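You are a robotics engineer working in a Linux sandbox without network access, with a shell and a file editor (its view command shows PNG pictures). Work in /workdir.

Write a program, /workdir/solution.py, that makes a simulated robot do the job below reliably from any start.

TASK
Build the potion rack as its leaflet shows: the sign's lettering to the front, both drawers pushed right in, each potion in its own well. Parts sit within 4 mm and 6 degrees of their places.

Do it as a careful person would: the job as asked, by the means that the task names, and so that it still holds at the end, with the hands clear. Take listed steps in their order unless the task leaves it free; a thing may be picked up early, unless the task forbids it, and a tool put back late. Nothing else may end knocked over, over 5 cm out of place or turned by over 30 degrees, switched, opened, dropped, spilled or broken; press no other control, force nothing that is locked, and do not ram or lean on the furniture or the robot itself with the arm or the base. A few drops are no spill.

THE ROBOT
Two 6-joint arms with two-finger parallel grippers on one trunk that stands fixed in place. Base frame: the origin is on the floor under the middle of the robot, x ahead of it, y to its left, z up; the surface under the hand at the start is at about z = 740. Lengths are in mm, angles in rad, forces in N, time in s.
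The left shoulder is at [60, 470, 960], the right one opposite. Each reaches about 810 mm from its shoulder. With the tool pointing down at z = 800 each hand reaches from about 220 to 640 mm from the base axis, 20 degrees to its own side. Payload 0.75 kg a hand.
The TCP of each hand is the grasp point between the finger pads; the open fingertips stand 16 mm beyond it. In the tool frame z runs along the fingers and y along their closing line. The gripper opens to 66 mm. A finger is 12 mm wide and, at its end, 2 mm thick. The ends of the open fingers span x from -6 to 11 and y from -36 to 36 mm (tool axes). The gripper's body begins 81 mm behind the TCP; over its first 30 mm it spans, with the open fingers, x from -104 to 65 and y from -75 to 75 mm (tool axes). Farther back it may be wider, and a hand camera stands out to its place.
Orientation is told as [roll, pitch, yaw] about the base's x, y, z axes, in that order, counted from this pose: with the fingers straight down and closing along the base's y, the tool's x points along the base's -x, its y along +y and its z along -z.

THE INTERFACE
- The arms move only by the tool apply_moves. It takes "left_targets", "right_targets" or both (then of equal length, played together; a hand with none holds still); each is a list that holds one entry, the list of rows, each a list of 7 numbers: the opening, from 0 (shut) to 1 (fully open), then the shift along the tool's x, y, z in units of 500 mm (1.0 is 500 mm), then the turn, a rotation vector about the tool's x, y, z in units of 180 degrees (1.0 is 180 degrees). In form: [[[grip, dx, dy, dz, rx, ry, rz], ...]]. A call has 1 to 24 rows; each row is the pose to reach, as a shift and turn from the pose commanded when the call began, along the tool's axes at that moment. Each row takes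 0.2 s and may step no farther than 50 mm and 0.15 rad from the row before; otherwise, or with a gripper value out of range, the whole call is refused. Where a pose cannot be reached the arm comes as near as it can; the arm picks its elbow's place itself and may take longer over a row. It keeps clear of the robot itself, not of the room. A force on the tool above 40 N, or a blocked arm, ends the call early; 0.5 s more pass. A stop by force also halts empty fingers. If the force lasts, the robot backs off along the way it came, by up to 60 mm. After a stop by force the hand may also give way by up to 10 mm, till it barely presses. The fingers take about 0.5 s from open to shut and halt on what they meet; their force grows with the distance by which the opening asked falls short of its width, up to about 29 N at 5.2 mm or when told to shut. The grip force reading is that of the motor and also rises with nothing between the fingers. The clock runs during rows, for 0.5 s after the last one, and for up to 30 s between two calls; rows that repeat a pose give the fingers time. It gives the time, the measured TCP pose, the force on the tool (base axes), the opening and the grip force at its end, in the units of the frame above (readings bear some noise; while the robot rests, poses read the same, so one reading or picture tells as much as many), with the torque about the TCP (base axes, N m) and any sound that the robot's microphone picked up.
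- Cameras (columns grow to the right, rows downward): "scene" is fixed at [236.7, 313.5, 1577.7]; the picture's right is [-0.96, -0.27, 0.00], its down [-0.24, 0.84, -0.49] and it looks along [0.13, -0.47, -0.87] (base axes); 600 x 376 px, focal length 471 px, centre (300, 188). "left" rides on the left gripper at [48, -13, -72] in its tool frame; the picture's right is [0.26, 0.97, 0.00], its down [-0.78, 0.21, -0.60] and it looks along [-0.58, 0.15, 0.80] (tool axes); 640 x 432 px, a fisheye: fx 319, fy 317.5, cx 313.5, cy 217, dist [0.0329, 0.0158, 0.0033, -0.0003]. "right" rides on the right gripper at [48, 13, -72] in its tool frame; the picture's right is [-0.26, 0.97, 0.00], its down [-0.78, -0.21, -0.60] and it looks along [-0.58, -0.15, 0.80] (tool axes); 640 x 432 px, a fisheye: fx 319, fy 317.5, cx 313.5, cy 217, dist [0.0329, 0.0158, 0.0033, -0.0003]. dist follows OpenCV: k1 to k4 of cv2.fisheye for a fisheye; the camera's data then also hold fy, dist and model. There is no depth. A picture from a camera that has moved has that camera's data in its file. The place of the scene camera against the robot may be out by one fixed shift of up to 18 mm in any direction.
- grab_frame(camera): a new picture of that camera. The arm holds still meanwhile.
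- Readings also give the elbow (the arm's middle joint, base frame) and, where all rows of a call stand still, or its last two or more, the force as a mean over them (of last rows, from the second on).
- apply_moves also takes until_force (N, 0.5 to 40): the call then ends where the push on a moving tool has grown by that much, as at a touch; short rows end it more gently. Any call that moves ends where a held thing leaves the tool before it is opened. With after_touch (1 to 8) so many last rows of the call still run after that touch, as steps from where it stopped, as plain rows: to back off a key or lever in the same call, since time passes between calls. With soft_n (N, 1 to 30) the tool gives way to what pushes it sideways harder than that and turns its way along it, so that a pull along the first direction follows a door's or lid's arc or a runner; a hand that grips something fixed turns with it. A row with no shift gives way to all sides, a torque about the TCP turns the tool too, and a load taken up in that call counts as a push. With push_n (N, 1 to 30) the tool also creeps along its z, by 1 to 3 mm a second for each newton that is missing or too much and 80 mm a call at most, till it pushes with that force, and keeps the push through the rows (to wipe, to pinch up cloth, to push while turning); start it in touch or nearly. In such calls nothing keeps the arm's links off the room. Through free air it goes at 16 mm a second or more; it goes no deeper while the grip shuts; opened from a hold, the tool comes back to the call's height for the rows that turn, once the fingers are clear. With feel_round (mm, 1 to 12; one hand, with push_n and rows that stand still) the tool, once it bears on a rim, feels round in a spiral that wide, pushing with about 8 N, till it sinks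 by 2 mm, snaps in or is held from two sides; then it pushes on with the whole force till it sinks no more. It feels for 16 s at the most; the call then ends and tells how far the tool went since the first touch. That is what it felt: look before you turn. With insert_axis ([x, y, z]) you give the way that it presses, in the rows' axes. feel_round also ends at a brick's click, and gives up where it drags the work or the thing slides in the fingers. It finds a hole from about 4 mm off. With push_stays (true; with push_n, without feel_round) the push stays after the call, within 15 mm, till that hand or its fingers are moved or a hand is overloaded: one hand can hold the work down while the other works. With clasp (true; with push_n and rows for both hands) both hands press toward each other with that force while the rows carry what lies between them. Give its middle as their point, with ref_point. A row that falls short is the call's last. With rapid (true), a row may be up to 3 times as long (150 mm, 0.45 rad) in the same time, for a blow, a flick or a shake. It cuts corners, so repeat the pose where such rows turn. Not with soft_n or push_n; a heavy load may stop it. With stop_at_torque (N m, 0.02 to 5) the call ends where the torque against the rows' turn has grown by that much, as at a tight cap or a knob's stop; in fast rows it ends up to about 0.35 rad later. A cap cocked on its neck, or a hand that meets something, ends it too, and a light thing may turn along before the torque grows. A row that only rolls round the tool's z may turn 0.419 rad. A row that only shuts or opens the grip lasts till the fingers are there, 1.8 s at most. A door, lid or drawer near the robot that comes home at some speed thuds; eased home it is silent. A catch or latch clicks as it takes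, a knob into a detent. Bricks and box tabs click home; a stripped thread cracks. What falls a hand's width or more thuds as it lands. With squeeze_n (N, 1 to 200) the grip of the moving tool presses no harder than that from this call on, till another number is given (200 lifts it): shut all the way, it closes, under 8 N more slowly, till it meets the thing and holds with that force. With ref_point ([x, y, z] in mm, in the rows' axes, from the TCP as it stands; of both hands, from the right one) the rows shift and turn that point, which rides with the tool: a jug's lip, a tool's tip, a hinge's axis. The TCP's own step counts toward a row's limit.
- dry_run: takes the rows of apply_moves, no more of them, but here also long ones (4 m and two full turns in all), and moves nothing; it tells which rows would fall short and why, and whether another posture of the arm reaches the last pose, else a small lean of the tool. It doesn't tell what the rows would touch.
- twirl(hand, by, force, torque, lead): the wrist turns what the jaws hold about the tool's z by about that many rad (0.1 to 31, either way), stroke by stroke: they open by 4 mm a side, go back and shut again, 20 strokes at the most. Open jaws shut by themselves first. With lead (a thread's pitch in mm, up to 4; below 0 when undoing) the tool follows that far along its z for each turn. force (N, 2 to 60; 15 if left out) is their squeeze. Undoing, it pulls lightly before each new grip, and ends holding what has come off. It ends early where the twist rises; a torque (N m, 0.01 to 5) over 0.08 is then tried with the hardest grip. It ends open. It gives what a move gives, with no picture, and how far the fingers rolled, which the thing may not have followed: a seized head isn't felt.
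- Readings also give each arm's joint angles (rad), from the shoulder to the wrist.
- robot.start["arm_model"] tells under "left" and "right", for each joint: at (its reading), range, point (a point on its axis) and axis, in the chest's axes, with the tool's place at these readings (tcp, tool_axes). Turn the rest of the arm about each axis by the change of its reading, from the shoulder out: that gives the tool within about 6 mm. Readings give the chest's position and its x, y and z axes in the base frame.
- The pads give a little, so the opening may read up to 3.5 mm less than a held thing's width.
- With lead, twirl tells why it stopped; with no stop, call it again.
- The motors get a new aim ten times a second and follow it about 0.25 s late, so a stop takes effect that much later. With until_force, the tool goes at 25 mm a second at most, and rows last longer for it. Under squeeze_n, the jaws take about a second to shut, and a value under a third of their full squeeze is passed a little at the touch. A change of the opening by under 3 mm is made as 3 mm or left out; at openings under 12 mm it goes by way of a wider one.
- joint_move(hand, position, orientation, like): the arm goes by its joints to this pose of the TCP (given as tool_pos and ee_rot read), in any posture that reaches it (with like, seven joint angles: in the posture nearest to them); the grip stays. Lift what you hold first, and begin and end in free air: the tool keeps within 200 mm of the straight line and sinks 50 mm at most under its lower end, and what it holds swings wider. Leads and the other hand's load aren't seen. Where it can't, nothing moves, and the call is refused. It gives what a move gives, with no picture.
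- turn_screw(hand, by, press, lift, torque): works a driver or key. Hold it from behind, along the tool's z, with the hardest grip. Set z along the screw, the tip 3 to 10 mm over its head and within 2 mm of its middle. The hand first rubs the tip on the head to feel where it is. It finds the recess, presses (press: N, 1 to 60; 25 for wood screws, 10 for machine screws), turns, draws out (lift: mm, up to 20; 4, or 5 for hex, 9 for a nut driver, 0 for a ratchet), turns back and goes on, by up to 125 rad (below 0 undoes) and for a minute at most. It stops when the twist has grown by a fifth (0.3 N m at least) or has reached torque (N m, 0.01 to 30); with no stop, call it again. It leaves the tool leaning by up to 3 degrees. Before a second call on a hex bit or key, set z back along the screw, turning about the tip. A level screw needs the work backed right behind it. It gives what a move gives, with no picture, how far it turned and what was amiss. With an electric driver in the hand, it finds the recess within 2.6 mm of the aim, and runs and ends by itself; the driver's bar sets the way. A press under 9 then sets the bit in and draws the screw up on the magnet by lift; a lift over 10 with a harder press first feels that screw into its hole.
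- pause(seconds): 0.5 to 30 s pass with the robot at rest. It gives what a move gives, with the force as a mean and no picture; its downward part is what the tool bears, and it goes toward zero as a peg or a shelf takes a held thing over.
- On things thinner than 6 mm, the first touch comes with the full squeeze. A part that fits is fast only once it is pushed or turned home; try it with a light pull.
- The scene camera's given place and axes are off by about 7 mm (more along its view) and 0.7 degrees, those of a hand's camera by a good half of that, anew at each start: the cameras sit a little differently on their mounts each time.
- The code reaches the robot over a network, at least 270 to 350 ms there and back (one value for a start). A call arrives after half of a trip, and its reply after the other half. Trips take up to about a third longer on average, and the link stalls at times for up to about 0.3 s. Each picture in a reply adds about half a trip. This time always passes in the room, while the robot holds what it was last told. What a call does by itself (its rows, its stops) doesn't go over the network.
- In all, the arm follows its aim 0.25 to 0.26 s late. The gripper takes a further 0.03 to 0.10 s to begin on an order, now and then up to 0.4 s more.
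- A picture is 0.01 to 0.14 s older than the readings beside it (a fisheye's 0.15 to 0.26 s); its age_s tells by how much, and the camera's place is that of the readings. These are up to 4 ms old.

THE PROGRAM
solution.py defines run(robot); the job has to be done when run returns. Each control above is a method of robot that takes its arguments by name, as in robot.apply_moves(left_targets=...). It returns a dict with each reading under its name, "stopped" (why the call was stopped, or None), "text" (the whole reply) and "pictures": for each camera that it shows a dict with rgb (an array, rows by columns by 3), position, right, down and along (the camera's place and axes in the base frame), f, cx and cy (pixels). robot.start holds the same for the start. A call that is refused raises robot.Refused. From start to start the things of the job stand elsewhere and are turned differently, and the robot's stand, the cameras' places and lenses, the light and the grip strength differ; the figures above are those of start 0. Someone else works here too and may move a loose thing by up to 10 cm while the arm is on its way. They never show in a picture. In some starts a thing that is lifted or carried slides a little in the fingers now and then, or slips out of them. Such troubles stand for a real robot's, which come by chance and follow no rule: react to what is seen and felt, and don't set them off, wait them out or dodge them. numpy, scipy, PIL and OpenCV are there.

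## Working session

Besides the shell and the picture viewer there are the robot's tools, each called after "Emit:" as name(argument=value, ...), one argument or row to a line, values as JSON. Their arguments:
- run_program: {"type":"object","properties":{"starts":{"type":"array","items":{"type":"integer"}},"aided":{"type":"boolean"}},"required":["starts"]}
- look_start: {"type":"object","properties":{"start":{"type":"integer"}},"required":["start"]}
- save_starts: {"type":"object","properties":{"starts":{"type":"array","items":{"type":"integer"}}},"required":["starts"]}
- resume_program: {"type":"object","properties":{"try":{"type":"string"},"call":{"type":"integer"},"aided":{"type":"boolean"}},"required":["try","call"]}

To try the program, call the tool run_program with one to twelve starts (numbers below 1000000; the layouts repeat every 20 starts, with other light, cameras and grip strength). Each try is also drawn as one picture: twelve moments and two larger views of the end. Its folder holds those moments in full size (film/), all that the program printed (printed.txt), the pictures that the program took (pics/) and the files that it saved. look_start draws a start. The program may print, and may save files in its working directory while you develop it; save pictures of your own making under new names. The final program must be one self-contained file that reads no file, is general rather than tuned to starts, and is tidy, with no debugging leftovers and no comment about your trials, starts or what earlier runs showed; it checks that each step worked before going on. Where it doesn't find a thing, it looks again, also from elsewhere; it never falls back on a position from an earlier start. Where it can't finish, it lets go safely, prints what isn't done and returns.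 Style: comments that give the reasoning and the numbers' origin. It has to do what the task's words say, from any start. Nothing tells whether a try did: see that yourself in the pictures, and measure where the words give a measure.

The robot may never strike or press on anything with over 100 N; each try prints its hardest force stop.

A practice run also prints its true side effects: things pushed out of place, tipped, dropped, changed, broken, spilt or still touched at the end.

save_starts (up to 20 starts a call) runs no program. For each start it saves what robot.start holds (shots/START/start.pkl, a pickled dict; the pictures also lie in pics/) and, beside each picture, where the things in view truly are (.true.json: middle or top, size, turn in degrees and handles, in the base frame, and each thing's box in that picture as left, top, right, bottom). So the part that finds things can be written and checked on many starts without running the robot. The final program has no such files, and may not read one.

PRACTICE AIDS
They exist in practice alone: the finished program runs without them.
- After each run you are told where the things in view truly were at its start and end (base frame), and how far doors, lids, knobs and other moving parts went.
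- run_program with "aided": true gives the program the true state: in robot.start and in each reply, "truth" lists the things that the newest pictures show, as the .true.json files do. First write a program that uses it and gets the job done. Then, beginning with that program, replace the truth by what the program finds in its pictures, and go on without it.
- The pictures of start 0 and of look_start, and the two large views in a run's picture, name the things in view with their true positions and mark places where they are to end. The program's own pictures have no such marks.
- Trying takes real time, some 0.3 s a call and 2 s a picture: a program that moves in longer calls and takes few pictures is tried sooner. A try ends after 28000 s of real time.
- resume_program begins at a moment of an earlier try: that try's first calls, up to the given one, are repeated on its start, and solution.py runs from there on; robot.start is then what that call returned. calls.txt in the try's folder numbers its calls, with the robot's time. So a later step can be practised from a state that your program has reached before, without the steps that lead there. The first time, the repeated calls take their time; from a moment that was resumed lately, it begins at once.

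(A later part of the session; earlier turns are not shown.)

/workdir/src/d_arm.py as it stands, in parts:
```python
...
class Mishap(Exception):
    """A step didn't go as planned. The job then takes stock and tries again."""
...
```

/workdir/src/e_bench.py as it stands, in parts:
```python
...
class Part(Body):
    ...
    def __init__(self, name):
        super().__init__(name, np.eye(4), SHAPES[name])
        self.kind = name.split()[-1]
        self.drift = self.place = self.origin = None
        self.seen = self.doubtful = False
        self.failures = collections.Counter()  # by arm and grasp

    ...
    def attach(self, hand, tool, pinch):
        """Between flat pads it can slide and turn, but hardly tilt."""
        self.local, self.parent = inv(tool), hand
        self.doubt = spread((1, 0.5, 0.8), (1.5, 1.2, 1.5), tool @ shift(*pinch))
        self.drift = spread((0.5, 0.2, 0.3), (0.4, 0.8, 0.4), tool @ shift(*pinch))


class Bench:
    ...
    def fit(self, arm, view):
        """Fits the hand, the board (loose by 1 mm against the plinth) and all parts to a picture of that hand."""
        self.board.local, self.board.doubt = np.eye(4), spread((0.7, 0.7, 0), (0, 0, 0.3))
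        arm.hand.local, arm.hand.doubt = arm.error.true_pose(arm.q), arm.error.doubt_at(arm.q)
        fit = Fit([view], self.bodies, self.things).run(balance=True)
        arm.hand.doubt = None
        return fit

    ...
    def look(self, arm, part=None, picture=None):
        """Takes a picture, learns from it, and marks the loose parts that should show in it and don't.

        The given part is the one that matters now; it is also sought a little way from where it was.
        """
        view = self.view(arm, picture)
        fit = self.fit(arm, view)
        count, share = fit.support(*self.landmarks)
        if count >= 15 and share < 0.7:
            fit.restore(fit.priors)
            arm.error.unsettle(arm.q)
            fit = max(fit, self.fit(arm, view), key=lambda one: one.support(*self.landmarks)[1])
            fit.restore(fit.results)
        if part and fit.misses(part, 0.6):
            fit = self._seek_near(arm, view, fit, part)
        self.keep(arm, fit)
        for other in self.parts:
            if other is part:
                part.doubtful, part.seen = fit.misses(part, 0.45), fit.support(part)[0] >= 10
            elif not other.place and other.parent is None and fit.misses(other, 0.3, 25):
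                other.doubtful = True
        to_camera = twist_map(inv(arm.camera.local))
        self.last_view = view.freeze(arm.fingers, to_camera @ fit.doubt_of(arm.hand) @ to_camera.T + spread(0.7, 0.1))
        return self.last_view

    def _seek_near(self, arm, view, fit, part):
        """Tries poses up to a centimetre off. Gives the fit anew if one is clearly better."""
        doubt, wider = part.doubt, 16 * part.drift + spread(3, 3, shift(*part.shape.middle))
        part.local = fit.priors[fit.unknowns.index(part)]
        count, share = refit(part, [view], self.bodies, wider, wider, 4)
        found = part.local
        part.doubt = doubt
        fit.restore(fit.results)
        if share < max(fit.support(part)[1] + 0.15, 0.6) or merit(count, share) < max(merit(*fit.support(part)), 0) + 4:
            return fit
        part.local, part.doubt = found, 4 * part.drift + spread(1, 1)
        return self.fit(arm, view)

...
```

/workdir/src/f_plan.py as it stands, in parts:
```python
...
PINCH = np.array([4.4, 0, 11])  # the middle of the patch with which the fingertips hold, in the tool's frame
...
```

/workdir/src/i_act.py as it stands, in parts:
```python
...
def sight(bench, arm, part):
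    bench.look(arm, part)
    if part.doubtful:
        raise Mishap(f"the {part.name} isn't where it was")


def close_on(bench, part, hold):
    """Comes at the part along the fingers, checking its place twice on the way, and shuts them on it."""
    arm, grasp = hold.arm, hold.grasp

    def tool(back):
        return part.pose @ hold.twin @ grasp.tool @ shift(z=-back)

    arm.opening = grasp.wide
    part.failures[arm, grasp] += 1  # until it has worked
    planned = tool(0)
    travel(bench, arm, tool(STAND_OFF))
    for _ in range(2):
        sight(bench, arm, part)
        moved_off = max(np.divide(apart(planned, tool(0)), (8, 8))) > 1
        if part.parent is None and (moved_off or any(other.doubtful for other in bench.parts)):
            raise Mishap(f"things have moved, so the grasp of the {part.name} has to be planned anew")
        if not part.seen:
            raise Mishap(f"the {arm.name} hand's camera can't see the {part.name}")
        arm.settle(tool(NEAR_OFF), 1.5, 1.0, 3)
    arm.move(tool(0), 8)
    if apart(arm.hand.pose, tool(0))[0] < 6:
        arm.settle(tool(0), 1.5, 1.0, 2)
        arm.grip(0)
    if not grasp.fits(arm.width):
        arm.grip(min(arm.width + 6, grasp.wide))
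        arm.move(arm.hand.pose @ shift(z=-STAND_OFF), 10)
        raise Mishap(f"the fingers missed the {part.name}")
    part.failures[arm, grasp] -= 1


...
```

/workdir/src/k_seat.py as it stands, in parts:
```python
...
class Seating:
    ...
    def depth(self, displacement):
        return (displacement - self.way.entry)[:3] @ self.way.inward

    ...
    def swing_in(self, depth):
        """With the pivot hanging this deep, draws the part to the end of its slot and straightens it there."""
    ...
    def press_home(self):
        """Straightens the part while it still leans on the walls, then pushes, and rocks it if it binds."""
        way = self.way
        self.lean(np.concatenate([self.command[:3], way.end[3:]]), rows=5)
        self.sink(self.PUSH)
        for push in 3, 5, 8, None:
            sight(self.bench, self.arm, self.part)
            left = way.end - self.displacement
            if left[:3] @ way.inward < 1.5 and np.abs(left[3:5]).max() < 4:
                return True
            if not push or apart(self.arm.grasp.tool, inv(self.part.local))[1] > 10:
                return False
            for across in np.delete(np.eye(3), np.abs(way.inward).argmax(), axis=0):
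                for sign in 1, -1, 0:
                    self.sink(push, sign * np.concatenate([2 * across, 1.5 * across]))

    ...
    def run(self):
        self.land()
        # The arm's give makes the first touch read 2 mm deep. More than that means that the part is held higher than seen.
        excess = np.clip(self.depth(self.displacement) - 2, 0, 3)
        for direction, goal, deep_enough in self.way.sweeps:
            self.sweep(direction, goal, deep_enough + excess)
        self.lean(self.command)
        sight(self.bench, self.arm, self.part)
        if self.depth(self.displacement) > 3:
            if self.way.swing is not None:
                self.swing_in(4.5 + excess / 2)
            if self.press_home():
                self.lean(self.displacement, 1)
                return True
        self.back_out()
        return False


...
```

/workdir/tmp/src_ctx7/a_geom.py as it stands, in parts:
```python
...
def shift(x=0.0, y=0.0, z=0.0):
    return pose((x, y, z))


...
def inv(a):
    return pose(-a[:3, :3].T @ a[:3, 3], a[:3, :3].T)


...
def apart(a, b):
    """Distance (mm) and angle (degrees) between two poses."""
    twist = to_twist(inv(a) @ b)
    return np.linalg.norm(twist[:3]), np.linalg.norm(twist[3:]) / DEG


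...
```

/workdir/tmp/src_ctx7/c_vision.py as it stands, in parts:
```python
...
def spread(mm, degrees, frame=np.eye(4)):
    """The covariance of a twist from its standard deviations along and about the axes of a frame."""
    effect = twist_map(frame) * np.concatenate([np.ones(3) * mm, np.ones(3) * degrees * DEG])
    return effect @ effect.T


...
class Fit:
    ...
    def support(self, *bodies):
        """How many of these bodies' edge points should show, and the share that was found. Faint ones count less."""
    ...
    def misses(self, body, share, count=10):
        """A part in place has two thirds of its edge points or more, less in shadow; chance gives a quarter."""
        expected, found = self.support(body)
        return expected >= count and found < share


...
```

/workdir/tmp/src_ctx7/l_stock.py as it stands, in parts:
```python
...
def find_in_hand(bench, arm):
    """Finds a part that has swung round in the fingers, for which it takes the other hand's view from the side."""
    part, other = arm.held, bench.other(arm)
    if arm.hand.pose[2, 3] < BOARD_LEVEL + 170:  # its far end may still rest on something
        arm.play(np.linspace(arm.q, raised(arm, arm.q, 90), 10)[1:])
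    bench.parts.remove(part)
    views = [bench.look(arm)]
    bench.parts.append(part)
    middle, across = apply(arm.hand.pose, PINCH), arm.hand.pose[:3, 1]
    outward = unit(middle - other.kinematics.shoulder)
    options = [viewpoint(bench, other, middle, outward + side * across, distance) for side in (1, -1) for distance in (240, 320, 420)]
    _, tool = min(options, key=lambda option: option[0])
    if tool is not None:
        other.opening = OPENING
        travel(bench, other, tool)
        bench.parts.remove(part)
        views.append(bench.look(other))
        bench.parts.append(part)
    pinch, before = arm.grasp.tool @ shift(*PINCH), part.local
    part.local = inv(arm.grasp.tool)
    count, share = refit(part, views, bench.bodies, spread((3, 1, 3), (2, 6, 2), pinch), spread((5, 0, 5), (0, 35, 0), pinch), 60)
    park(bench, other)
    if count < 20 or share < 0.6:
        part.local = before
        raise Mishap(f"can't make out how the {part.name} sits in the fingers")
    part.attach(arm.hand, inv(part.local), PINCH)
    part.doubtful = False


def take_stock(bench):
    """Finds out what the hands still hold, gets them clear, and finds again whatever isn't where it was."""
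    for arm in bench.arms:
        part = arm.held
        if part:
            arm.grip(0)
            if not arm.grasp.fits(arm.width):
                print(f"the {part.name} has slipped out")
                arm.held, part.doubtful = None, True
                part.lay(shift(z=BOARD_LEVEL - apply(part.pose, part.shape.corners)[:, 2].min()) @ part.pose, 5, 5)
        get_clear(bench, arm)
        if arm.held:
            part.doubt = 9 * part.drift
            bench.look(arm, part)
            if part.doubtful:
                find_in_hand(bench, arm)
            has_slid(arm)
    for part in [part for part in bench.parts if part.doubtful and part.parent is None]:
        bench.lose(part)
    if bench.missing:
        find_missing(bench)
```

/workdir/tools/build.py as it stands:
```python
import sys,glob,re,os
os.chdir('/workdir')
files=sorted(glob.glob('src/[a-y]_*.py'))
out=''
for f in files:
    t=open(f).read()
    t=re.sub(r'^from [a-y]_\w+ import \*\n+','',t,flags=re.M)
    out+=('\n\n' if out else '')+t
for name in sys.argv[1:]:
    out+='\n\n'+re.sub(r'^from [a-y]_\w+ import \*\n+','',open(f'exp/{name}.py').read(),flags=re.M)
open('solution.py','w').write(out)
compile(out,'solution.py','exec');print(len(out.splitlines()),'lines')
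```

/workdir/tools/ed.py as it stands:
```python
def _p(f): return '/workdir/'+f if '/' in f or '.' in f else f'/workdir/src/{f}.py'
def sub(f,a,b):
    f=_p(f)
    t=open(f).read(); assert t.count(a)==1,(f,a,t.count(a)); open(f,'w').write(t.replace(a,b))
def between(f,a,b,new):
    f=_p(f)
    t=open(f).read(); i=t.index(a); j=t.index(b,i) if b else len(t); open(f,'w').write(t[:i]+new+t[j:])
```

```bash
cd /workdir && ./py - <<'E'
from ed import *
sub('e_bench','''        """Between flat pads it can slide and turn, but hardly tilt."""''','''        """Between flat pads it turns easily, slides seldom, and can hardly tilt."""''')
sub('e_bench','''        self.doubt = spread((1, 0.5, 0.8), (1.5, 1.2, 1.5), tool @ shift(*pinch))
        self.drift = spread((0.5, 0.2, 0.3), (0.4, 0.8, 0.4), tool @ shift(*pinch))''','''        self.doubt = spread((1, 0.5, 0.7), (1.5, 2.5, 1.5), tool @ shift(*pinch))
        self.drift = spread((0.3, 0.2, 0.15), (0.4, 3, 0.4), tool @ shift(*pinch))''')
sub('e_bench','''        self.seen = self.doubtful = False
''','''        self.support, self.doubtful = (0, 0.0), False
''')
sub('e_bench','''part.doubtful, part.seen = fit.misses(part, 0.45), fit.support(part)[0] >= 10''','''part.doubtful, part.support = fit.misses(part, 0.45), fit.support(part)''')
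sub('i_act','if not part.seen:','if part.support[0] < 10:')
sub('e_bench','wider = part.doubt, 16 * part.drift + spread(3, 3, shift(*part.shape.middle))','wider = part.doubt, 4 * part.drift + spread(3, 3, shift(*part.shape.middle))')
sub('l_stock','''            part.doubt = 9 * part.drift
            bench.look(arm, part)
            if part.doubtful:
                find_in_hand(bench, arm)''','''            bench.look(arm, part)
            if part.support[1] < 0.62:  # seen edge on, a plate that has swung round still matches half of its edges
                find_in_hand(bench, arm)''')
sub('l_stock','''    if count < 20 or share < 0.6:
        part.local = before
        raise Mishap(f"can't make out how the {part.name} sits in the fingers")
    part.attach(arm.hand, inv(part.local), PINCH)
    part.doubtful = False
''','''    part.doubtful &= count < 20 or share < 0.6
    part.attach(arm.hand, inv(before if count < 20 or share < 0.6 else part.local), PINCH)
    if part.doubtful:
        raise Mishap(f"can't make out how the {part.name} sits in the fingers")
''')
sub('k_seat','self.swing_in(4.5 + excess / 2)','self.swing_in(5.5 + excess / 2)')
sub('k_seat','''            if not push or apart(self.arm.grasp.tool, inv(self.part.local))[1] > 10:''','''            if not push or self.depth(self.displacement) < 2 or apart(self.arm.grasp.tool, inv(self.part.local))[1] > 10:''')
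E
grep -n "\.seen" src/*.py exp/dev.py; ./py tools/build.py dev
```

```text
2558 lines
```

Emit:
run_program(
  starts=[112,128,134,156],
  aided=true,
)

```text
start 112: the program ran to its end; ended at 1049 s after 535 calls; force stops 0; side effects: none; picture: runs/028_start112/film.png
truly, at the start (base frame, mm): stepped side middle [518.0, 176.0, 831.0], turned 0.0 degrees; bottle tread middle [396.0, 115.0, 756.0], turned -104.0 degrees; herb drawer middle [422.0, -251.0, 766.0], turned -80.0 degrees; stepped side middle [458.0, 164.0, 831.0], turned -180.0 degrees; bottle tread middle [302.0, 164.0, 756.0], turned 76.0 degrees; herb drawer middle [422.0, -348.0, 766.0], turned -105.0 degrees; drawer divider middle [488.0, 68.0, 773.0], turned -90.0 degrees; potions sign middle [521.0, -302.0, 769.0], turned -90.0 degrees; red potion middle [328.0, -327.0, 774.0], turned -90.0 degrees; yellow potion middle [328.0, -215.0, 774.0], turned -90.0 degrees; blue potion middle [303.0, -383.0, 774.0], turned -90.0 degrees; green potion middle [303.0, -271.0, 774.0], turned -90.0 degrees; potion rack plinth middle [428.0, -80.0, 764.0], turned -90.0 degrees; potion rack board middle [403.0, -80.0, 750.0], turned -90.0 degrees; potion rack leaflet middle [717.0, 29.0, 873.0], turned -98.0 degrees
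truly, at the end (base frame, mm): stepped side middle [435.0, -146.0, 837.0], turned -90.0 degrees; bottle tread middle [400.0, -80.0, 812.0], turned -90.0 degrees; herb drawer middle [409.0, -47.0, 786.0], turned -90.0 degrees; stepped side middle [435.0, -14.0, 837.0], turned -90.0 degrees; bottle tread middle [444.0, -80.0, 854.0], turned -90.0 degrees; herb drawer middle [409.0, -112.0, 786.0], turned -90.0 degrees; drawer divider middle [416.0, -80.0, 780.0], turned 90.0 degrees; potions sign middle [479.0, -80.0, 919.0], turned -90.0 degrees; red potion middle [401.0, -52.0, 835.0], turned 68.0 degrees; yellow potion middle [400.0, -107.0, 835.0], turned 2.0 degrees; blue potion middle [444.0, -52.0, 877.0], turned 141.0 degrees; green potion middle [444.0, -108.0, 877.0], turned 30.0 degrees; tea towel middle [548.0, -553.0, 760.0], its own corners [[542.0, -685.0, 741.0], [608.0, -571.0, 742.0], [491.0, -448.0, 741.0], [521.0, -637.0, 759.0]], 23% lying open
[358] the drawer isn't where it was
[465] the red potion isn't where it was
[535] the rack is built
[535] real 627 s

start 128: the program ran to its end; ended at 1155 s after 601 calls; force stops 0; side effects: none; picture: runs/028_start128/film.png
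truly, at the start (base frame, mm): stepped side middle [568.0, 126.0, 831.0], turned 0.0 degrees; bottle tread middle [428.0, 95.0, 756.0], turned -90.0 degrees; herb drawer middle [472.0, -301.0, 766.0], turned -80.0 degrees; stepped side middle [508.0, 114.0, 831.0], turned -180.0 degrees; bottle tread middle [317.0, 101.0, 756.0], turned -98.0 degrees; herb drawer middle [472.0, -398.0, 766.0], turned -105.0 degrees; drawer divider middle [538.0, 18.0, 773.0], turned -90.0 degrees; potions sign middle [571.0, -352.0, 769.0], turned -90.0 degrees; red potion middle [378.0, -377.0, 774.0], turned -90.0 degrees; yellow potion middle [397.0, -289.0, 774.0], turned 88.0 degrees; blue potion middle [353.0, -433.0, 774.0], turned -90.0 degrees; green potion middle [353.0, -321.0, 774.0], turned -90.0 degrees; potion rack plinth middle [478.0, -130.0, 764.0], turned -90.0 degrees; potion rack board middle [453.0, -130.0, 750.0], turned -90.0 degrees; potion rack leaflet middle [781.0, -122.0, 873.0], turned -89.0 degrees
truly, at the end (base frame, mm): stepped side middle [485.0, -65.0, 837.0], turned -90.0 degrees; bottle tread middle [494.0, -131.0, 854.0], turned -90.0 degrees; herb drawer middle [459.0, -163.0, 786.0], turned -90.0 degrees; stepped side middle [485.0, -197.0, 837.0], turned -90.0 degrees; bottle tread middle [450.0, -131.0, 812.0], turned -90.0 degrees; herb drawer middle [459.0, -98.0, 786.0], turned -90.0 degrees; drawer divider middle [466.0, -131.0, 780.0], turned 90.0 degrees; potions sign middle [529.0, -131.0, 919.0], turned -90.0 degrees; red potion middle [450.0, -103.0, 835.0], turned 83.0 degrees; yellow potion middle [450.0, -159.0, 835.0], turned -86.0 degrees; tea towel middle [598.0, -603.0, 760.0], its own corners [[591.0, -736.0, 741.0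], [657.0, -621.0, 742.0], [541.0, -498.0, 741.0], [570.0, -688.0, 759.0]], 23% lying open
[66]     seating left side -> False [-7.5 -1.9 31.  -0.3  9.6  0.4]
[68] the side has slid in the fingers
[264] the tread isn't where it was
[479] the green potion has slid in the fingers
[571] the yellow potion isn't where it was
[601] the rack is built
[601] real 671 s

start 134: the program ran to its end; ended at 1197 s after 635 calls; force stops 0; side effects: none; picture: runs/028_start134/film.png
truly, at the start (base frame, mm): stepped side middle [568.0, 176.0, 831.0], turned 0.0 degrees; bottle tread middle [428.0, 145.0, 756.0], turned -90.0 degrees; herb drawer middle [472.0, -251.0, 766.0], turned -80.0 degrees; stepped side middle [508.0, 164.0, 831.0], turned -180.0 degrees; bottle tread middle [315.0, 65.0, 756.0], turned -104.0 degrees; herb drawer middle [472.0, -348.0, 766.0], turned -105.0 degrees; drawer divider middle [538.0, 68.0, 773.0], turned -90.0 degrees; potions sign middle [571.0, -302.0, 769.0], turned -90.0 degrees; red potion middle [396.0, -316.0, 774.0], turned 97.0 degrees; yellow potion middle [395.0, -209.0, 774.0], turned -94.0 degrees; blue potion middle [372.0, -403.0, 774.0], turned -118.0 degrees; green potion middle [355.0, -260.0, 774.0], turned 77.0 degrees; potion rack plinth middle [478.0, -80.0, 764.0], turned -90.0 degrees; potion rack board middle [453.0, -80.0, 750.0], turned -90.0 degrees
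truly, at the end (base frame, mm): stepped side middle [484.0, -146.0, 837.0], turned -90.0 degrees; bottle tread middle [493.0, -80.0, 854.0], turned -90.0 degrees; herb drawer middle [458.0, -112.0, 786.0], turned -90.0 degrees; stepped side middle [484.0, -14.0, 837.0], turned -90.0 degrees; bottle tread middle [449.0, -80.0, 812.0], turned -90.0 degrees; herb drawer middle [458.0, -47.0, 786.0], turned -90.0 degrees; drawer divider middle [466.0, -80.0, 780.0], turned 90.0 degrees; potions sign middle [528.0, -80.0, 919.0], turned -90.0 degrees; red potion middle [449.0, -52.0, 835.0], turned -98.0 degrees; yellow potion middle [449.0, -108.0, 835.0], turned 136.0 degrees; blue potion middle [493.0, -51.0, 877.0], turned 112.0 degrees; green potion middle [493.0, -107.0, 877.0], turned -159.0 degrees; tea towel middle [598.0, -553.0, 760.0], its own corners [[591.0, -686.0, 741.0], [657.0, -571.0, 742.0], [541.0, -448.0, 741.0], [570.0, -638.0, 759.0]], 23% lying open
[269] the sign has slid in the fingers
[313]     seating sign -> False [ 3.7 -2.6 31.6 -0.2  0.3 -0.9]
[570] the red potion has slid in the fingers
[635] the rack is built
[635] real 703 s

start 156: the program ran to its end; ended at 1057 s after 551 calls; force stops 0; side effects: none; picture: runs/028_start156/film.png
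truly, at the start (base frame, mm): stepped side middle [518.0, 226.0, 831.0], turned 0.0 degrees; bottle tread middle [387.0, 238.0, 756.0], turned 71.0 degrees; herb drawer middle [422.0, -201.0, 766.0], turned -80.0 degrees; stepped side middle [458.0, 214.0, 831.0], turned -180.0 degrees; bottle tread middle [300.0, 195.0, 756.0], turned -90.0 degrees; herb drawer middle [414.0, -299.0, 766.0], turned -160.0 degrees; drawer divider middle [488.0, 118.0, 773.0], turned -90.0 degrees; potions sign middle [521.0, -252.0, 769.0], turned -90.0 degrees; red potion middle [326.0, -295.0, 774.0], turned -94.0 degrees; yellow potion middle [332.0, -152.0, 774.0], turned 13.0 degrees; blue potion middle [303.0, -333.0, 774.0], turned -90.0 degrees; green potion middle [292.0, -218.0, 774.0], turned 24.0 degrees; potion rack plinth middle [428.0, -30.0, 764.0], turned -90.0 degrees; potion rack board middle [403.0, -30.0, 750.0], turned -90.0 degrees; potion rack leaflet middle [704.0, -138.0, 873.0], turned -92.0 degrees
truly, at the end (base frame, mm): stepped side middle [435.0, -97.0, 837.0], turned -90.0 degrees; bottle tread middle [444.0, -31.0, 854.0], turned -90.0 degrees; herb drawer middle [409.0, -64.0, 786.0], turned -90.0 degrees; stepped side middle [435.0, 35.0, 837.0], turned -90.0 degrees; bottle tread middle [400.0, -31.0, 812.0], turned 90.0 degrees; herb drawer middle [409.0, 1.0, 786.0], turned -90.0 degrees; drawer divider middle [416.0, -31.0, 780.0], turned -90.0 degrees; potions sign middle [479.0, -31.0, 919.0], turned -90.0 degrees; red potion middle [400.0, -3.0, 835.0], turned 57.0 degrees; yellow potion middle [400.0, -59.0, 835.0], turned -103.0 degrees; blue potion middle [444.0, -3.0, 877.0], turned 151.0 degrees; green potion middle [444.0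, -59.0, 877.0], turned -119.0 degrees; tea towel middle [548.0, -503.0, 760.0], its own corners [[542.0, -635.0, 741.0], [608.0, -521.0, 742.0], [491.0, -398.0, 741.0], [521.0, -587.0, 759.0]], 23% lying open
[523]     seating yellow potion -> False [ 1.  -3.4 23.5 -0.3 -1.2  0.2]
[551] the rack is built
[551] real 613 s
```

View /workdir/runs/028_start128/film.png

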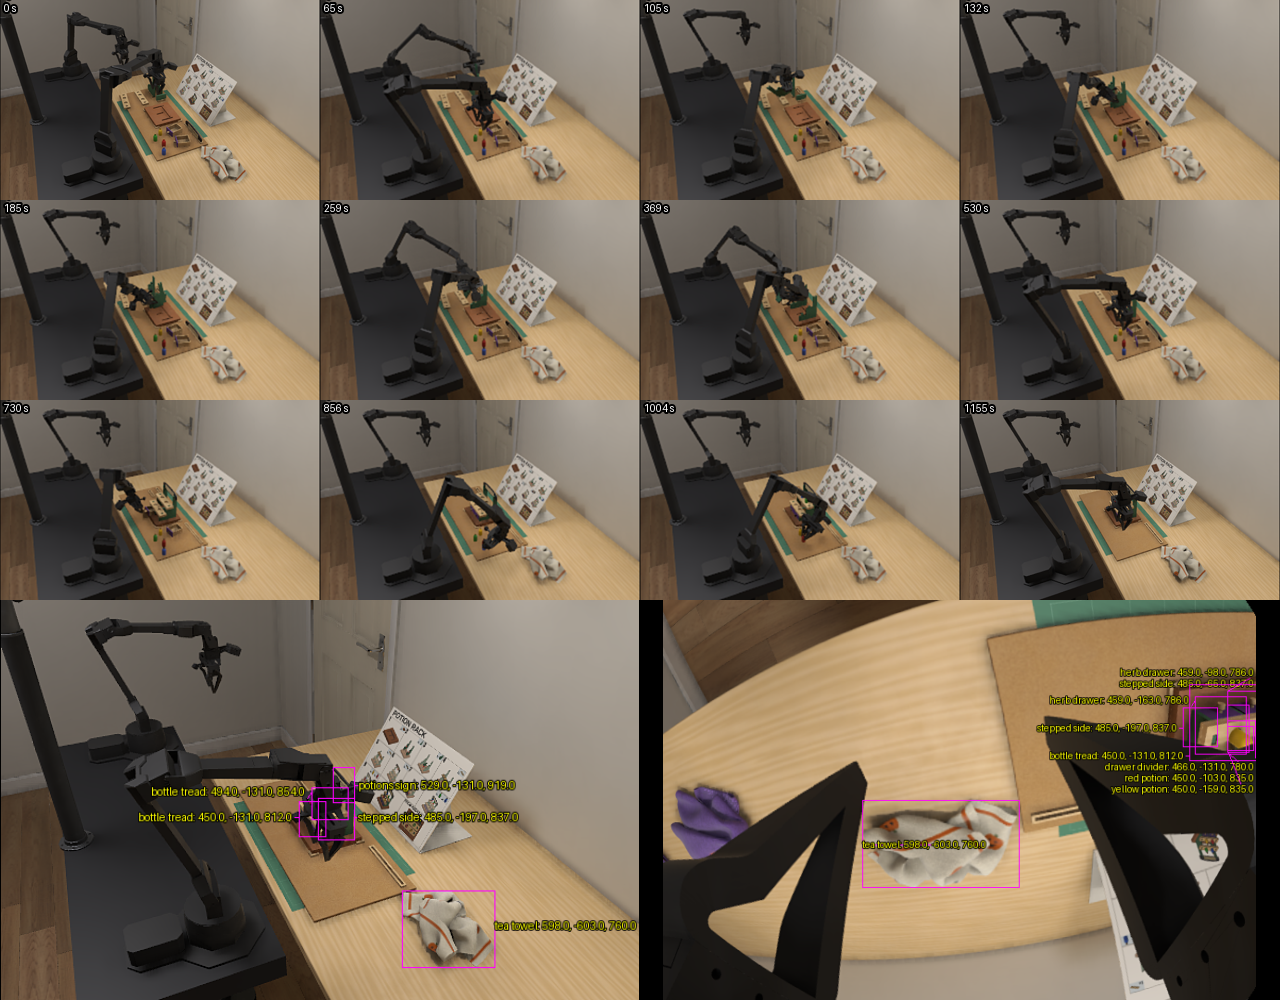

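```bash
cd /workdir && c(){ sed 's/  */ /g; s/hand\[[^]]*\]//' | cut -c1-170; }; echo 128; awk '/pick_up side/{f=1} f' runs/028_start128/log.txt | head -40 | c; grep -B3 -A8 "isn't where" runs/028_start128/log.txt | c; grep -B4 -A3 "potion has slid" runs/028_start128/log.txt | c
```

```text
128
[8] pick_up side L 0.2 p[22 0 76] z[ 0 -7 -7] cam[-0 7 -7] str527
 look11 l marks=82,0.99  side=63,0.98 at[ 90.4 255.8 -0.3 -0.1 0.1 89.9] err[ 0.4 0. -0.3]
 look14 l marks=64,0.95  side=69,0.98 at[ 90.4 256. -0.2 -0.1 0.2 89.9] err[ 0.5 0.3 -0.2]
 look19 l marks=72,0.96  side=36,0.92 w=7.0 slid[0.4 0.4] at[ 90.3 255.8 30.1 -0.2 0.6 89.8] err[0.7 1.6 0.1]
[19] hand_over side [420. 62.1 832.6] R 0.0 p[-4 0 40] z[ 0 6 -8] cam[-0 8 6] str537
 look21 l marks=169,1.00  side=48,1.00 w=7.0 slid[0.4 0.4] at[-56.5 181.4 82.5 6.2 -5.9 88.9] err[-0.3 0.4 0.8]
 look23 r marks=38,0.97  side=94,0.94 at[-57.7 182.5 79.9 6.8 -6.2 88.8] err[-0.2 0.7 0.1]
 look27 r marks=31,0.94  side=104,0.83 at[-58.2 183. 78.7 7. -6.1 88.9] err[-0.5 1.1 0.8]
 look33 r marks=13,0.92  side=46,0.98 w=7.0 slid[1.7 0.2] at[-57. 183.4 77. 7. -6.2 88.7] err[-0.4 0.4 1.1]
== checkpoint 34
 look36 r marks=12,1.00  side=45,0.98 w=7.0 slid[1.7 0.3] at[-57.2 184.2 76. 7.1 -6.2 88.5] err[-0.5 1.1 0.1]
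[36] seat left side R 0.7 p[-4 0 40] z[ 5 0 -9] cam[9 0 5] str518 pivot[-36. 0. 0.] entry[ 4. -1.8 14. -3. -7.8 0. ]
 look42 r marks=140,0.84  side=45,0.97 w=7.0 slid[1.7 0.4] at[ 8.3 62.2 42.5 -3.1 -7.2 -0.6] err[ 0.1 -0.3 -0.2]
 look44 r marks=137,0.89  side=46,0.99 w=7.0 slid[1.7 0.4] at[ 7.4 63.4 26.7 -3.2 -7.6 0.2] err[-0.5 -0. -0.2]
 lean49 cmd[ 4. -1.8 14. -3. -7.8 0. ] now[ 3.9 -3.4 12.9 -3.3 -7.7 0.2] F[0.1 0. 6.1] depth 1.1
 sweep (array([0., 1., 0.]), 3, np.float64(4.0)) [ 3.9 -3.4 12.9 -3.3 -7.7 0.2]
 lean50 cmd[ 4. 0.2 12.9 -3. -7.8 0. ] now[ 4. -3.4 12.4 -3.4 -7.9 0.2] F[-0.8 -1.5 6.7] depth 1.6
 lean51 cmd[ 4. 2.2 12.4 -3. -7.8 0. ] now[ 5. -2.8 11.3 -3.5 -7.9 0.3] F[-0.9 -2.3 6.2] depth 2.7
 lean52 cmd[ 4. 4.2 11.3 -3. -7.8 0. ] now[ 6. -2.3 10. -3.6 -7.9 0.3] F[-0.3 -4.7 7.3] depth 4.0
 lean53 cmd[ 4. 1.2 10. -3. -7.8 0. ] now[ 6.4 -2.2 9.2 -3.5 -8.1 0.3] F[1.7 0.7 6.4] depth 4.8
 look54 r marks=131,0.87  side=48,0.67 w=7.0 slid[1.7 2.1] at[10.2 64. 20.1 -3.8 -5.7 0.2] err[-3. -0.6 -0.5]
 lean55 cmd[ 2.9 -2.2 8.5 -3.8 -5.7 0.2] now[ 5.2 -2.2 9.7 -3.8 -6.1 0.6] F[1. 0.5 3.8] depth 4.3
 lean56 cmd[ 1.4 -2.2 8.5 -3.8 -5.7 0.2] now[ 3.1 -2.5 9.9 -3.8 -5.9 0.4] F[ 3.5 2.5 -0.1] depth 4.1
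 lean57 cmd[-0.1 -2.2 8.5 -3.8 -5.7 0.2] now[ 1.5 -3. 9.9 -3.9 -5.9 0.3] F[ 3.3 3.2 -1.7] depth 4.1
 lean58 cmd[-1.6 -2.2 8.5 -3.8 -5.7 0.2] now[-0.6 -3.2 10. -3.8 -5.8 0.3] F[ 2. 2.4 -1.6] depth 4.0
 lean59 cmd[-3.1 -2.2 8.5 -3.8 -5.7 0.2] now[-2.1 -2.1 9.7 -3.7 -5.9 0.1] F[2. 2.4 0.9] depth 4.3
 lean60 cmd[-4.6 -2.2 8.5 -3.8 -5.7 0.2] now[-3. -2.8 10. -3.8 -5.9 0.3] F[3. 2.9 0. ] depth 4.0
 lean61 cmd[-4.6 -2.2 8.5 0. 0. 0. ] now[-2.6 -0.6 14.4 0.4 -0.6 0.2] F[ 1.3 2.1 -2.2] depth -0.4
 lean62 cmd[-4.6 -2.2 8.5 0. 0. 0. ] now[-4.1 -1. 9.5 0.3 -0.2 0.1] F[1.9 2.1 7.5] depth 4.5
 lean63 cmd[0. 0. 5.5 0. 0. 0. ] now[-2. -0.5 7.5 0. -0.1 0.7] F[-5.3 -4.1 10.6] depth 6.5
 lean64 cmd[0. 0. 3.5 0. 0. 0. ] now[-1.6 -0.5 7.4 0. -0.1 0.7] F[-4.1 -3.3 11.9] depth 6.6
 look65 r marks=144,0.84  side=49,0.86 w=7.0 slid[ 1.4 11.5] at[-1.4 65.8 14.5 -0.2 9.1 0.4] err[ 0.6 -0.9 -0.6]
[66] !! seating left side -> False [-7.5 -1.9 31. -0.3 9.6 0.4]
 look68 r marks=146,0.88  side=62,0.92 w=7.0 slid[ 1.4 11.4] at[ 8.6 66.9 42.1 3. -7.4 0.4] err[ 1.1 -0.5 -0.7]
[68] !! the side has slid in the fingers
== checkpoint 68
 look70 r marks=145,0.90  side=62,0.90 w=7.0 slid[0. 0.1] at[ 8.4 66.6 42.4 3. -7.4 0.5] err[ 0.9 -0.7 -0.4]
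[70] seat left side R 0.9 p[-3 -0 41] z[ 7 0 -8] cam[8 0 7] str499 pivot[-36. 0. 0.] entry[ 4. -1.8 14. -3. -7.8 0. ]
 look73 r marks=132,0.98  side=61,0.91 w=7.0 slid[0. 0.1] at[ 8.8 64.4 42.4 -3. -7.7 0. ] err[ 0.8 -1.3 -0.5]
 look75 r marks=150,0.95  side=59,0.92 w=7.0 slid[0.1 0.2] at[ 9.1 65.4 29.4 -2.9 -7.6 0.4] err[ 1.2 -0.6 -0.5]
== checkpoint 260
[260] pick_up tread L 0.7 p[0 0 9] z[ -0 0 -10] cam[-0 10 0] str518
 look264 l marks=282,0.94  tread=66,0.00 at[ -49.9 225.7 0.4 -0.3 0.2 -179.9] err[ 85.1 -10.3 0.4] DOUBT:tread
[264] !! the tread isn't where it was
== checkpoint 264
[264] find_missing ['tread']
 look266 l marks=296,0.95 
 look268 l marks=118,0.92 
 seek tread (True, 170) True [-142.7 238. 0.7 -0.1 -0.7 -6.5] err[0.2 1.1 0.7] 3s
[268] pick_up tread R 2.3 p[ 0 10 9] z[ 1 4 -9] cam[-1 -9 -4] str584
 look273 r marks=28,0.93  tread=78,0.92 at[-143. 237.9 0.5 -0.1 -0.1 -6.7] err[-0. 0.9 0.5]
 look277 r marks=24,1.00  tread=79,0.91 at[-143. 237.8 0.5 -0.1 0. -6.6] err[-0. 0.8 0.5]
--
 lean569 cmd[ 0.5 0.5 7. -4.9 4.9 0. ] now[-1.7 -2.1 2.2 -5.6 5.4 0.2] F[ 0.1 -0.9 1.2] depth 4.8
 lean570 cmd[-0.5 -0.5 2.2 -4.9 4.9 0. ] now[-1.2 -0.9 1. -5.4 5.1 0.2] F[-1.5 0.6 10. ] depth 6.0
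 look571 r marks=287,0.75  yellow potion=27,0.44 w=8.4 slid[0.1 2. ] at[-29.2 -29.7 63.6 -5.9 4.7 0.1] err[ 0.8 -0.2 1.4] DOUBT:yellow potion
[571] !! the yellow potion isn't where it was
== checkpoint 571
 look574 r marks=429,0.76  yellow potion=24,0.71 w=8.1 slid[0.3 3.2] at[-36.1 -24.9 100.9 -5.8 3.3 0.3] err[0.3 0.6 1.7]
[574] seat yellow potion R 2.2 p[-0 0 44] z[ 5 -1 -9] cam[ 8 -2 5] str455 pivot[7.8 7.8 0. ] entry[-1.6 -1.6 7. -4.9 4.9 0. ]
 look577 r marks=374,0.75  yellow potion=24,0.54 w=8.1 slid[0.4 3.3] at[-29.9 -29. 88.9 -4.6 5. -0.1] err[1.3 0. 1.7]
 look579 r marks=328,0.76  yellow potion=24,0.58 w=8.1 slid[0.6 3.3] at[-31.2 -31.1 73.6 -5.2 4.9 0.2] err[0.9 0.1 1.4]
 lean583 cmd[-1.6 -1.6 7. -4.9 4.9 0. ] now[-0.4 -2.9 4.7 -5.1 4.6 0.1] F[2.6 2.1 1.8] depth 2.3
 sweep (array([0.7, 0.7, 0. ]), 2.5, np.float64(4.25046363124453)) [-0.4 -2.9 4.7 -5.1 4.6 0.1]
 lean584 cmd[-0.5 -0.5 4.7 -4.9 4.9 0. ] now[-0.7 -3.1 1.2 -5.2 4.7 0.2] F[1.7 0.5 2.9] depth 5.8
 look471 r marks=97,1.00  green potion=81,0.95 at[-126.2 -190.7 0.4 -0.1 0.4 -160.7] err[-0.1 0.1 0.4]
 look475 r marks=113,0.93  green potion=71,0.79 w=8.1 slid[3.5 1.6] at[-125.1 -189.6 35.1 0.6 -1.4 -55.5] err[ 1.2 -1.5 1.1]
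[475] seat green potion R 2.1 p[ 0 0 44] z[ 5 0 -9] cam[-9 -0 -5] str477 pivot[7.8 7.8 0. ] entry[-1.6 -1.6 7. -4.9 4.9 0. ]
 look479 r marks=309,0.90  green potion=66,0.80 w=8.1 slid[4.3 2.9] at[ 12.5 -30.9 129.9 -5.8 6.1 -0.3] err[-0.9 0.7 1.6]
[479] !! the green potion has slid in the fingers
== checkpoint 479
 look482 r marks=419,0.92  green potion=70,0.80 w=8.1 slid[1. 1.7] at[-29.4 -30.5 127.1 -5.7 7.8 -0.4] err[-2. 1. 1.8]
[482] seat green potion R 2.3 p[-3 -0 41] z[ 5 0 -8] cam[-8 0 -5] str465 pivot[7.8 7.8 0. ] entry[-1.6 -1.6 7. -4.9 4.9 0. ]
```

```bash
cd /workdir && c(){ sed 's/  */ /g; s/hand\[[^]]*\]//' | cut -c1-170; }; echo 134; awk '/pick_up sign/{f=1} f' runs/028_start134/log.txt | head -50 | c; echo 156;  grep -B16 "yellow potion -> False" runs/028_start156/log.txt | c; echo 112; grep -B2 -A6 "isn't where" runs/028_start112/log.txt | c
```

```text
134
[254] pick_up sign R 0.3 p[ 0 0 27] z[-0 5 -9] cam[-0 -9 -5] str524
 look256 r marks=94,0.98  sign=19,0.74 at[ 93.1 -222.8 0.1 -0.2 1.3 -0.4] err[-0.5 -0.7 0.1]
 look259 r marks=81,0.98  sign=121,0.88 at[ 93.1 -222.8 -0. -0.1 1.7 -0.1] err[-0.3 -0.7 -0.1]
 look264 r marks=29,1.00  sign=59,0.51 w=5.0 slid[0.8 1.5] at[ 91.3 -222.2 32.8 -0.5 3. -0. ] err[ 0.3 -1. -0.2]
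[264] seat sign R 1.5 p[ 0 0 27] z[ 0 5 -9] cam[-0 -9 -5] str574 pivot[-3. 0. 0.] entry[ 3.5 -2.5 19.5 0. -10. 0. ]
 look267 r marks=186,0.90  sign=59,0.61 w=5.0 slid[0.9 2.6] at[ 51.8 -4.1 186.1 0.2 -8.3 0.2] err[-0.1 -0.1 0.9]
 look269 r marks=185,0.89  sign=65,0.74 w=5.0 slid[6.3 6.5] at[ 61.1 -2.9 170.9 -3.5 -17.9 -1.8] err[ 5.9 2.4 -4.1]
[269] !! the sign has slid in the fingers
== checkpoint 269
 look272 r marks=230,0.85  sign=84,0.73 w=5.0 slid[0.5 1.2] at[ 59.3 -3. 212.4 -2.8 -18.1 -1.1] err[ 5.1 2. -2.6]
[272] seat sign R 2.1 p[-3 -2 32] z[-1 5 -8] cam[-0 -8 -5] str581 pivot[-3. 0. 0.] entry[ 3.5 -2.5 19.5 0. -10. 0. ]
 look275 r marks=169,0.84  sign=70,0.66 w=5.0 slid[0.5 0.9] at[ 53.7 -4.7 189. -0.6 -9.6 -0. ] err[ 4.4 2.6 -4.3]
 look277 r marks=164,0.87  sign=70,0.67 w=5.0 slid[0.4 0.6] at[ 53.9 -3.7 175.4 -0.4 -9.9 -0.4] err[ 4.4 2.4 -3.9]
 lean280 cmd[ 3.5 -2.5 19.5 0. -10. 0. ] now[ 3.6 -3.7 12.6 0. -9.6 0. ] F[ 0. -1.3 3.9] depth 6.9
 sweep (array([0., 1., 0.]), 12.147058823529411, np.float64(7.0)) [ 3.6 -3.7 12.6 0. -9.6 0. ]
 lean281 cmd[ 3.5 -0.5 12.6 0. -10. 0. ] now[ 4.4 -2.3 9.8 0.1 -9.8 -0. ] F[ 1.8 -0.2 5.3] depth 9.7
 sweep (array([-1., -0., -0.]), 2.5, np.float64(14.0)) [ 4.4 -2.3 9.8 0.1 -9.8 -0. ]
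 lean282 cmd[ 1.5 -0.5 9.8 0. -10. 0. ] now[ 5. -0.7 9.4 0.7 -10.1 -0.2] F[ 5.4 2.6 12.6] depth 10.1
 lean283 cmd[ -0.5 -0.5 9.4 0. -10. 0. ] now[ 5. -1. 9.4 0.7 -10.4 -0.4] F[ 6.1 1.3 12.3] depth 10.1
 lean284 cmd[ -2.5 -0.5 9.4 0. -10. 0. ] now[ 4.3 -2. 9.6 0.8 -10.7 -0.4] F[ 7.6 2.1 12.8] depth 9.9
 lean285 cmd[ -4.5 -0.5 9.4 0. -10. 0. ] now[ 3.7 -3.8 9.7 0.6 -10.7 -0.4] F[ 9.9 3.2 11.4] depth 9.8
 lean286 cmd[ -6.5 -0.5 9.4 0. -10. 0. ] now[ 3.4 -4.3 9.8 0.6 -10.9 -0.5] F[ 9.8 2.5 11.4] depth 9.7
 lean287 cmd[ 0.4 -0.5 9.4 0. -10. 0. ] now[ 3.4 -3.4 9.8 0.6 -10.5 -0.1] F[-1.4 -3.4 7.5] depth 9.7
 look288 r marks=174,0.80  sign=73,0.66 w=5.0 slid[0.5 2.1] at[ 54.1 -3. 160. 1.9 -10.8 0.5] err[ 5.4 2.3 -4.4]
 lean289 cmd[ 0.4 -0.5 9.4 0. 0. 0. ] now[ 2. -1.8 8.6 0.5 -0.7 0.1] F[-3.3 -3.8 6.4] depth 10.9
 lean290 cmd[0. 0. 4.6 0. 0. 0. ] now[ 3. -0.8 8.4 0.7 -0.8 0. ] F[1.6 0.3 8.9] depth 11.1
 look291 r marks=175,0.86  sign=66,0.61 w=5.0 slid[0.7 2.8] at[ 53.2 -0.9 158.2 1.5 -1.1 0.2] err[ 3.8 1.5 -4.8]
 lean292 cmd[2. 0. 4.3 1.5 0. 0. ] now[ 3.3 0.2 7.8 2.1 -0.4 -0.1] F[-1.1 -1.9 9.7] depth 11.7
 lean293 cmd[-2. 0. 3.8 -1.5 0. 0. ] now[ 2.8 -2.5 7.8 -0.5 -0.6 0. ] F[-3.2 -2.6 7.3] depth 11.7
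 lean294 cmd[0. 0. 3.8 0. 0. 0. ] now[ 3.2 0.6 7.4 0.8 -0.6 0. ] F[ 6.3 2.2 12.9] depth 12.1
 lean295 cmd[0. 2. 3.4 0. 1.5 0. ] now[ 1.9 -0.4 8.4 0.3 0.7 -0.1] F[-4.2 -2.9 -0.1] depth 11.1
 lean296 cmd[ 0. -2. 4.4 0. -1.5 0. ] now[ 3.7 -1.5 7.5 1. -1.6 -0.1] F[ 6.2 2.4 13.4] depth 12.0
 lean297 cmd[0. 0. 3.5 0. 0. 0. ] now[ 3.6 -0.4 7.4 0.9 -0.7 -0. ] F[-1.9 -2. 9.6] depth 12.1
 look298 r marks=174,0.83  sign=56,0.66 w=5.0 slid[0.8 3. ] at[ 54. 0. 157.5 1.2 -0.6 -0.4] err[ 3.7 1.6 -5.5]
 lean299 cmd[2. 0. 3.6 1.5 0. 0. ] now[ 4.1 2.1 7.1 2.6 -0.3 -0.4] F[ 5.5 3.2 18.4] depth 12.4
 lean300 cmd[-2. 0. 3.1 -1.5 0. 0. ] now[ 3.7 -2.9 7.1 -0.3 -0.7 -0.5] F[-0.1 -3. 10.5] depth 12.4
 lean301 cmd[0. 0. 3.1 0. 0. 0. ] now[ 3.8 -1.4 7.1 0.8 -0.7 -0.2] F[ 5.3 2.5 14.1] depth 12.4
 lean302 cmd[0. 2. 3.1 0. 1.5 0. ] now[ 1.5 -2.7 8.1 0.1 0.7 -0.1] F[-5.5 -3.3 -1.3] depth 11.4
 lean303 cmd[ 0. -2. 4.1 0. -1.5 0. ] now[ 3.4 -4. 7.3 0.9 -1.8 -0.2] F[ 8.3 2.6 11.4] depth 12.2
 lean304 cmd[0. 0. 3.3 0. 0. 0. ] now[ 3.4 -2.2 6.9 0.5 -0.6 -0.1] F[-2. -3.4 8. ] depth 12.6
 look305 r marks=171,0.85  sign=57,0.68 w=5.0 slid[0.7 2.9] at[ 53.7 -1.5 157.1 0.4 -0.4 -0.3] err[ 3.5 2.4 -5.9]
 lean306 cmd[2. 0. 3.2 1.5 0. 0. ] now[ 3.6 1.7 6.8 2.3 -0.1 -0.3] F[ 5.8 2.3 20.4] depth 12.7
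 lean307 cmd[-2. 0. 2.8 -1.5 0. 0. ] now[ 3.5 -1.6 6.4 -0.1 -0.4 -0.4] F[-0.4 -3.5 15.6] depth 13.1
 lean308 cmd[0. 0. 2.4 0. 0. 0. ] now[ 3.6 1.2 6.1 1.1 -0.4 -0.5] F[ 6.5 2.2 20.4] depth 13.4
 lean309 cmd[0. 2. 2.1 0. 1.5 0. ] now[ 2.8 -0.2 6.4 0.6 0.9 -0.2] F[-1.3 -2.4 10.7] depth 13.1
 lean310 cmd[ 0. -2. 2.4 0. -1.5 0. ] now[ 3.9 -2.7 6.4 1.2 -1.6 -0.5] F[ 7. 2.7 22. ] depth 13.1
 lean311 cmd[0. 0. 2.4 0. 0. 0. ] now[ 3.7 -1.3 6.1 1. -0.5 -0.5] F[-1.7 -2.8 16.6] depth 13.4
 look312 r marks=173,0.84  sign=65,0.63 w=5.0 slid[0.7 2.1] at[ 54.1 -1.2 156.4 0.1 -0.3 -0.8] err[ 4. 2.7 -6.6] side:15,0.41
[313] !! seating sign -> False [ 3.7 -2.6 31.6 -0.2 0.3 -0.9]
 look315 r marks=172,0.78  sign=26,0.77 w=5.0 slid[1. 3.8] at[ 53.8 3.6 188.5 1.4 -10. 0.1] err[ 5.3 3.1 -5.8]
156
 lean507 cmd[0. 0. 0. 0. 0. 0.] now[ 1.9 -0.5 1.9 0. -0.8 0.8] F[-0.2 -1.2 10.6] depth 5.1
 look508 r marks=262,0.73  yellow potion=47,0.68 w=20.5 slid[0.2 1.7] at[-27.3 -29.6 62.7 0. -1.2 0.7] err[ 1.2 -0.6 1.7] drawer:18,0.14
 lean509 cmd[2. 0. 0. 1.5 0. 0. ] now[ 2.3 0.4 1.9 0.9 -0.8 0.6] F[-2.6 0.2 17.6] depth 5.1
 lean510 cmd[-2. 0. 0. -1.5 0. 0. ] now[ 1.7 -1.6 1.9 -1.3 -0.7 0.3] F[ 1.3 -1.4 12.5] depth 5.1
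 lean511 cmd[0. 0. 0. 0. 0. 0.] now[ 1.9 -0.5 1.7 -0.4 -0.6 0.3] F[-0.4 0.1 17.6] depth 5.3
 lean512 cmd[0. 2. 0. 0. 1.5 0. ] now[ 1.6 -0.3 1.7 -0.1 0.7 0.5] F[-1.7 -2.6 15.8] depth 5.3
 lean513 cmd[ 0. -2. 0. 0. -1.5 0. ] now[ 2. -0.7 1.9 0.2 -1.8 0.6] F[ 1.4 4.4 16.1] depth 5.1
 lean514 cmd[0. 0. 0. 0. 0. 0.] now[ 1.7 -1.2 1.9 0.1 -0.9 0.5] F[ 1.1 0.4 13.4] depth 5.1
 look515 r marks=265,0.73  yellow potion=47,0.64 w=20.5 slid[0.3 1.8] at[-27.5 -30. 62.5 0.1 -1. 0.6] err[ 1. -1.1 1.4] drawer:18,0.18
 lean516 cmd[2. 0. 0. 1.5 0. 0. ] now[ 1.7 0.1 1.6 1.3 -0.5 0.6] F[-2.2 1.4 19.5] depth 5.4
 lean517 cmd[-2. 0. 0. -1.5 0. 0. ] now[ 1. -2.3 1.4 -1.2 -0.7 0.2] F[ 1.5 -0.1 14.6] depth 5.6
 lean518 cmd[0. 0. 0. 0. 0. 0.] now[ 1. -0.4 1.3 -0.5 -0.5 0.4] F[-0.8 0.7 19.5] depth 5.7
 lean519 cmd[0. 2. 0. 0. 1.5 0. ] now[ 1. -0.7 1.4 -0.3 0.8 0.6] F[-1.2 -1.2 15.7] depth 5.6
 lean520 cmd[ 0. -2. 0. 0. -1.5 0. ] now[ 1.1 -0.9 1.4 0.1 -1.9 0.6] F[ 0.1 5. 20. ] depth 5.6
 lean521 cmd[0. 0. 0. 0. 0. 0.] now[ 0.8 -1.4 1.4 -0.2 -0.8 0.7] F[-0.1 0.9 15.2] depth 5.6
 look522 r marks=253,0.75  yellow potion=48,0.62 w=20.5 slid[0.5 2.4] at[-27.7 -30.3 62.3 -0. -1.4 0.7] err[ 0.7 -0.3 1.3] drawer:18,0.18
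[523] !! seating yellow potion -> False [ 1. -3.4 23.5 -0.3 -1.2 0.2]
112
 look350 r marks=234,0.82  drawer=128,0.82 at[-56. -34.2 20.2 0.1 -0.4 0. ] err[ 0.9 -0.3 0.2]
 look358 r marks=210,0.85  drawer=65,0.42 at[-18. -33.8 19.3 -0.2 -0.1 0.7] err[ 2. 0.3 -0.7] DOUBT:drawer
[358] !! the drawer isn't where it was
== checkpoint 358
[358] find_missing ['drawer']
 look360 r marks=823,0.84  drawer:42,0.45 divider:18,0.45
 look362 r marks=987,0.84  divider:31,0.28
 seek drawer (True, 170) False 2s
 look365 l marks=855,0.84  divider:15,0.32
--
 lean464 cmd[0. 0. 0. 0. 0. 0.] now[ 0.5 0.2 0.5 -0.3 -0.2 0.3] F[ 0. 0.4 10.4] depth 6.5
 look465 r marks=234,0.68  red potion=49,0.45 w=20.5 slid[0.6 0.8] at[-28.7 27.6 62. -0.3 -1. 0.3] err[ 0.9 -0.3 1. ] drawer:30,0.18 drawer:17,0.21 DOUBT:red potion
[465] !! the red potion isn't where it was
== checkpoint 465
 look468 r marks=296,0.78  red potion=49,0.63 w=20.5 slid[0.5 0.4] at[-30.5 27.4 100.9 -0.2 -0.3 0.2] err[-0.6 0.5 0.9]
[468] seat red potion R 2.1 p[ 0 0 21] z[ 5 -0 -9] cam[ 9 -0 5] str481 pivot[7.8 7.8 0. ] entry[-1.6 -1.6 7. -4.9 4.9 0. ]
 look471 r marks=251,0.74  red potion=48,0.67 w=20.5 slid[0.6 0.6] at[-31.6 24.3 88.1 -5.3 5.6 -0.2] err[-0.1 -0.4 1.9] drawer:16,0.13
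 look473 r marks=213,0.70  red potion=49,0.59 w=20.5 slid[0.5 0.6] at[-32.6 26.2 73.4 -4.8 5. -0.2] err[-0.4 0.3 1.2] drawer:15,0.22
 lean478 cmd[-1.6 -1.6 7. -4.9 4.9 0. ] now[-1.1 -2.4 7.2 -5. 4.6 -0. ] F[0.2 1.3 7.1] depth -0.2
```

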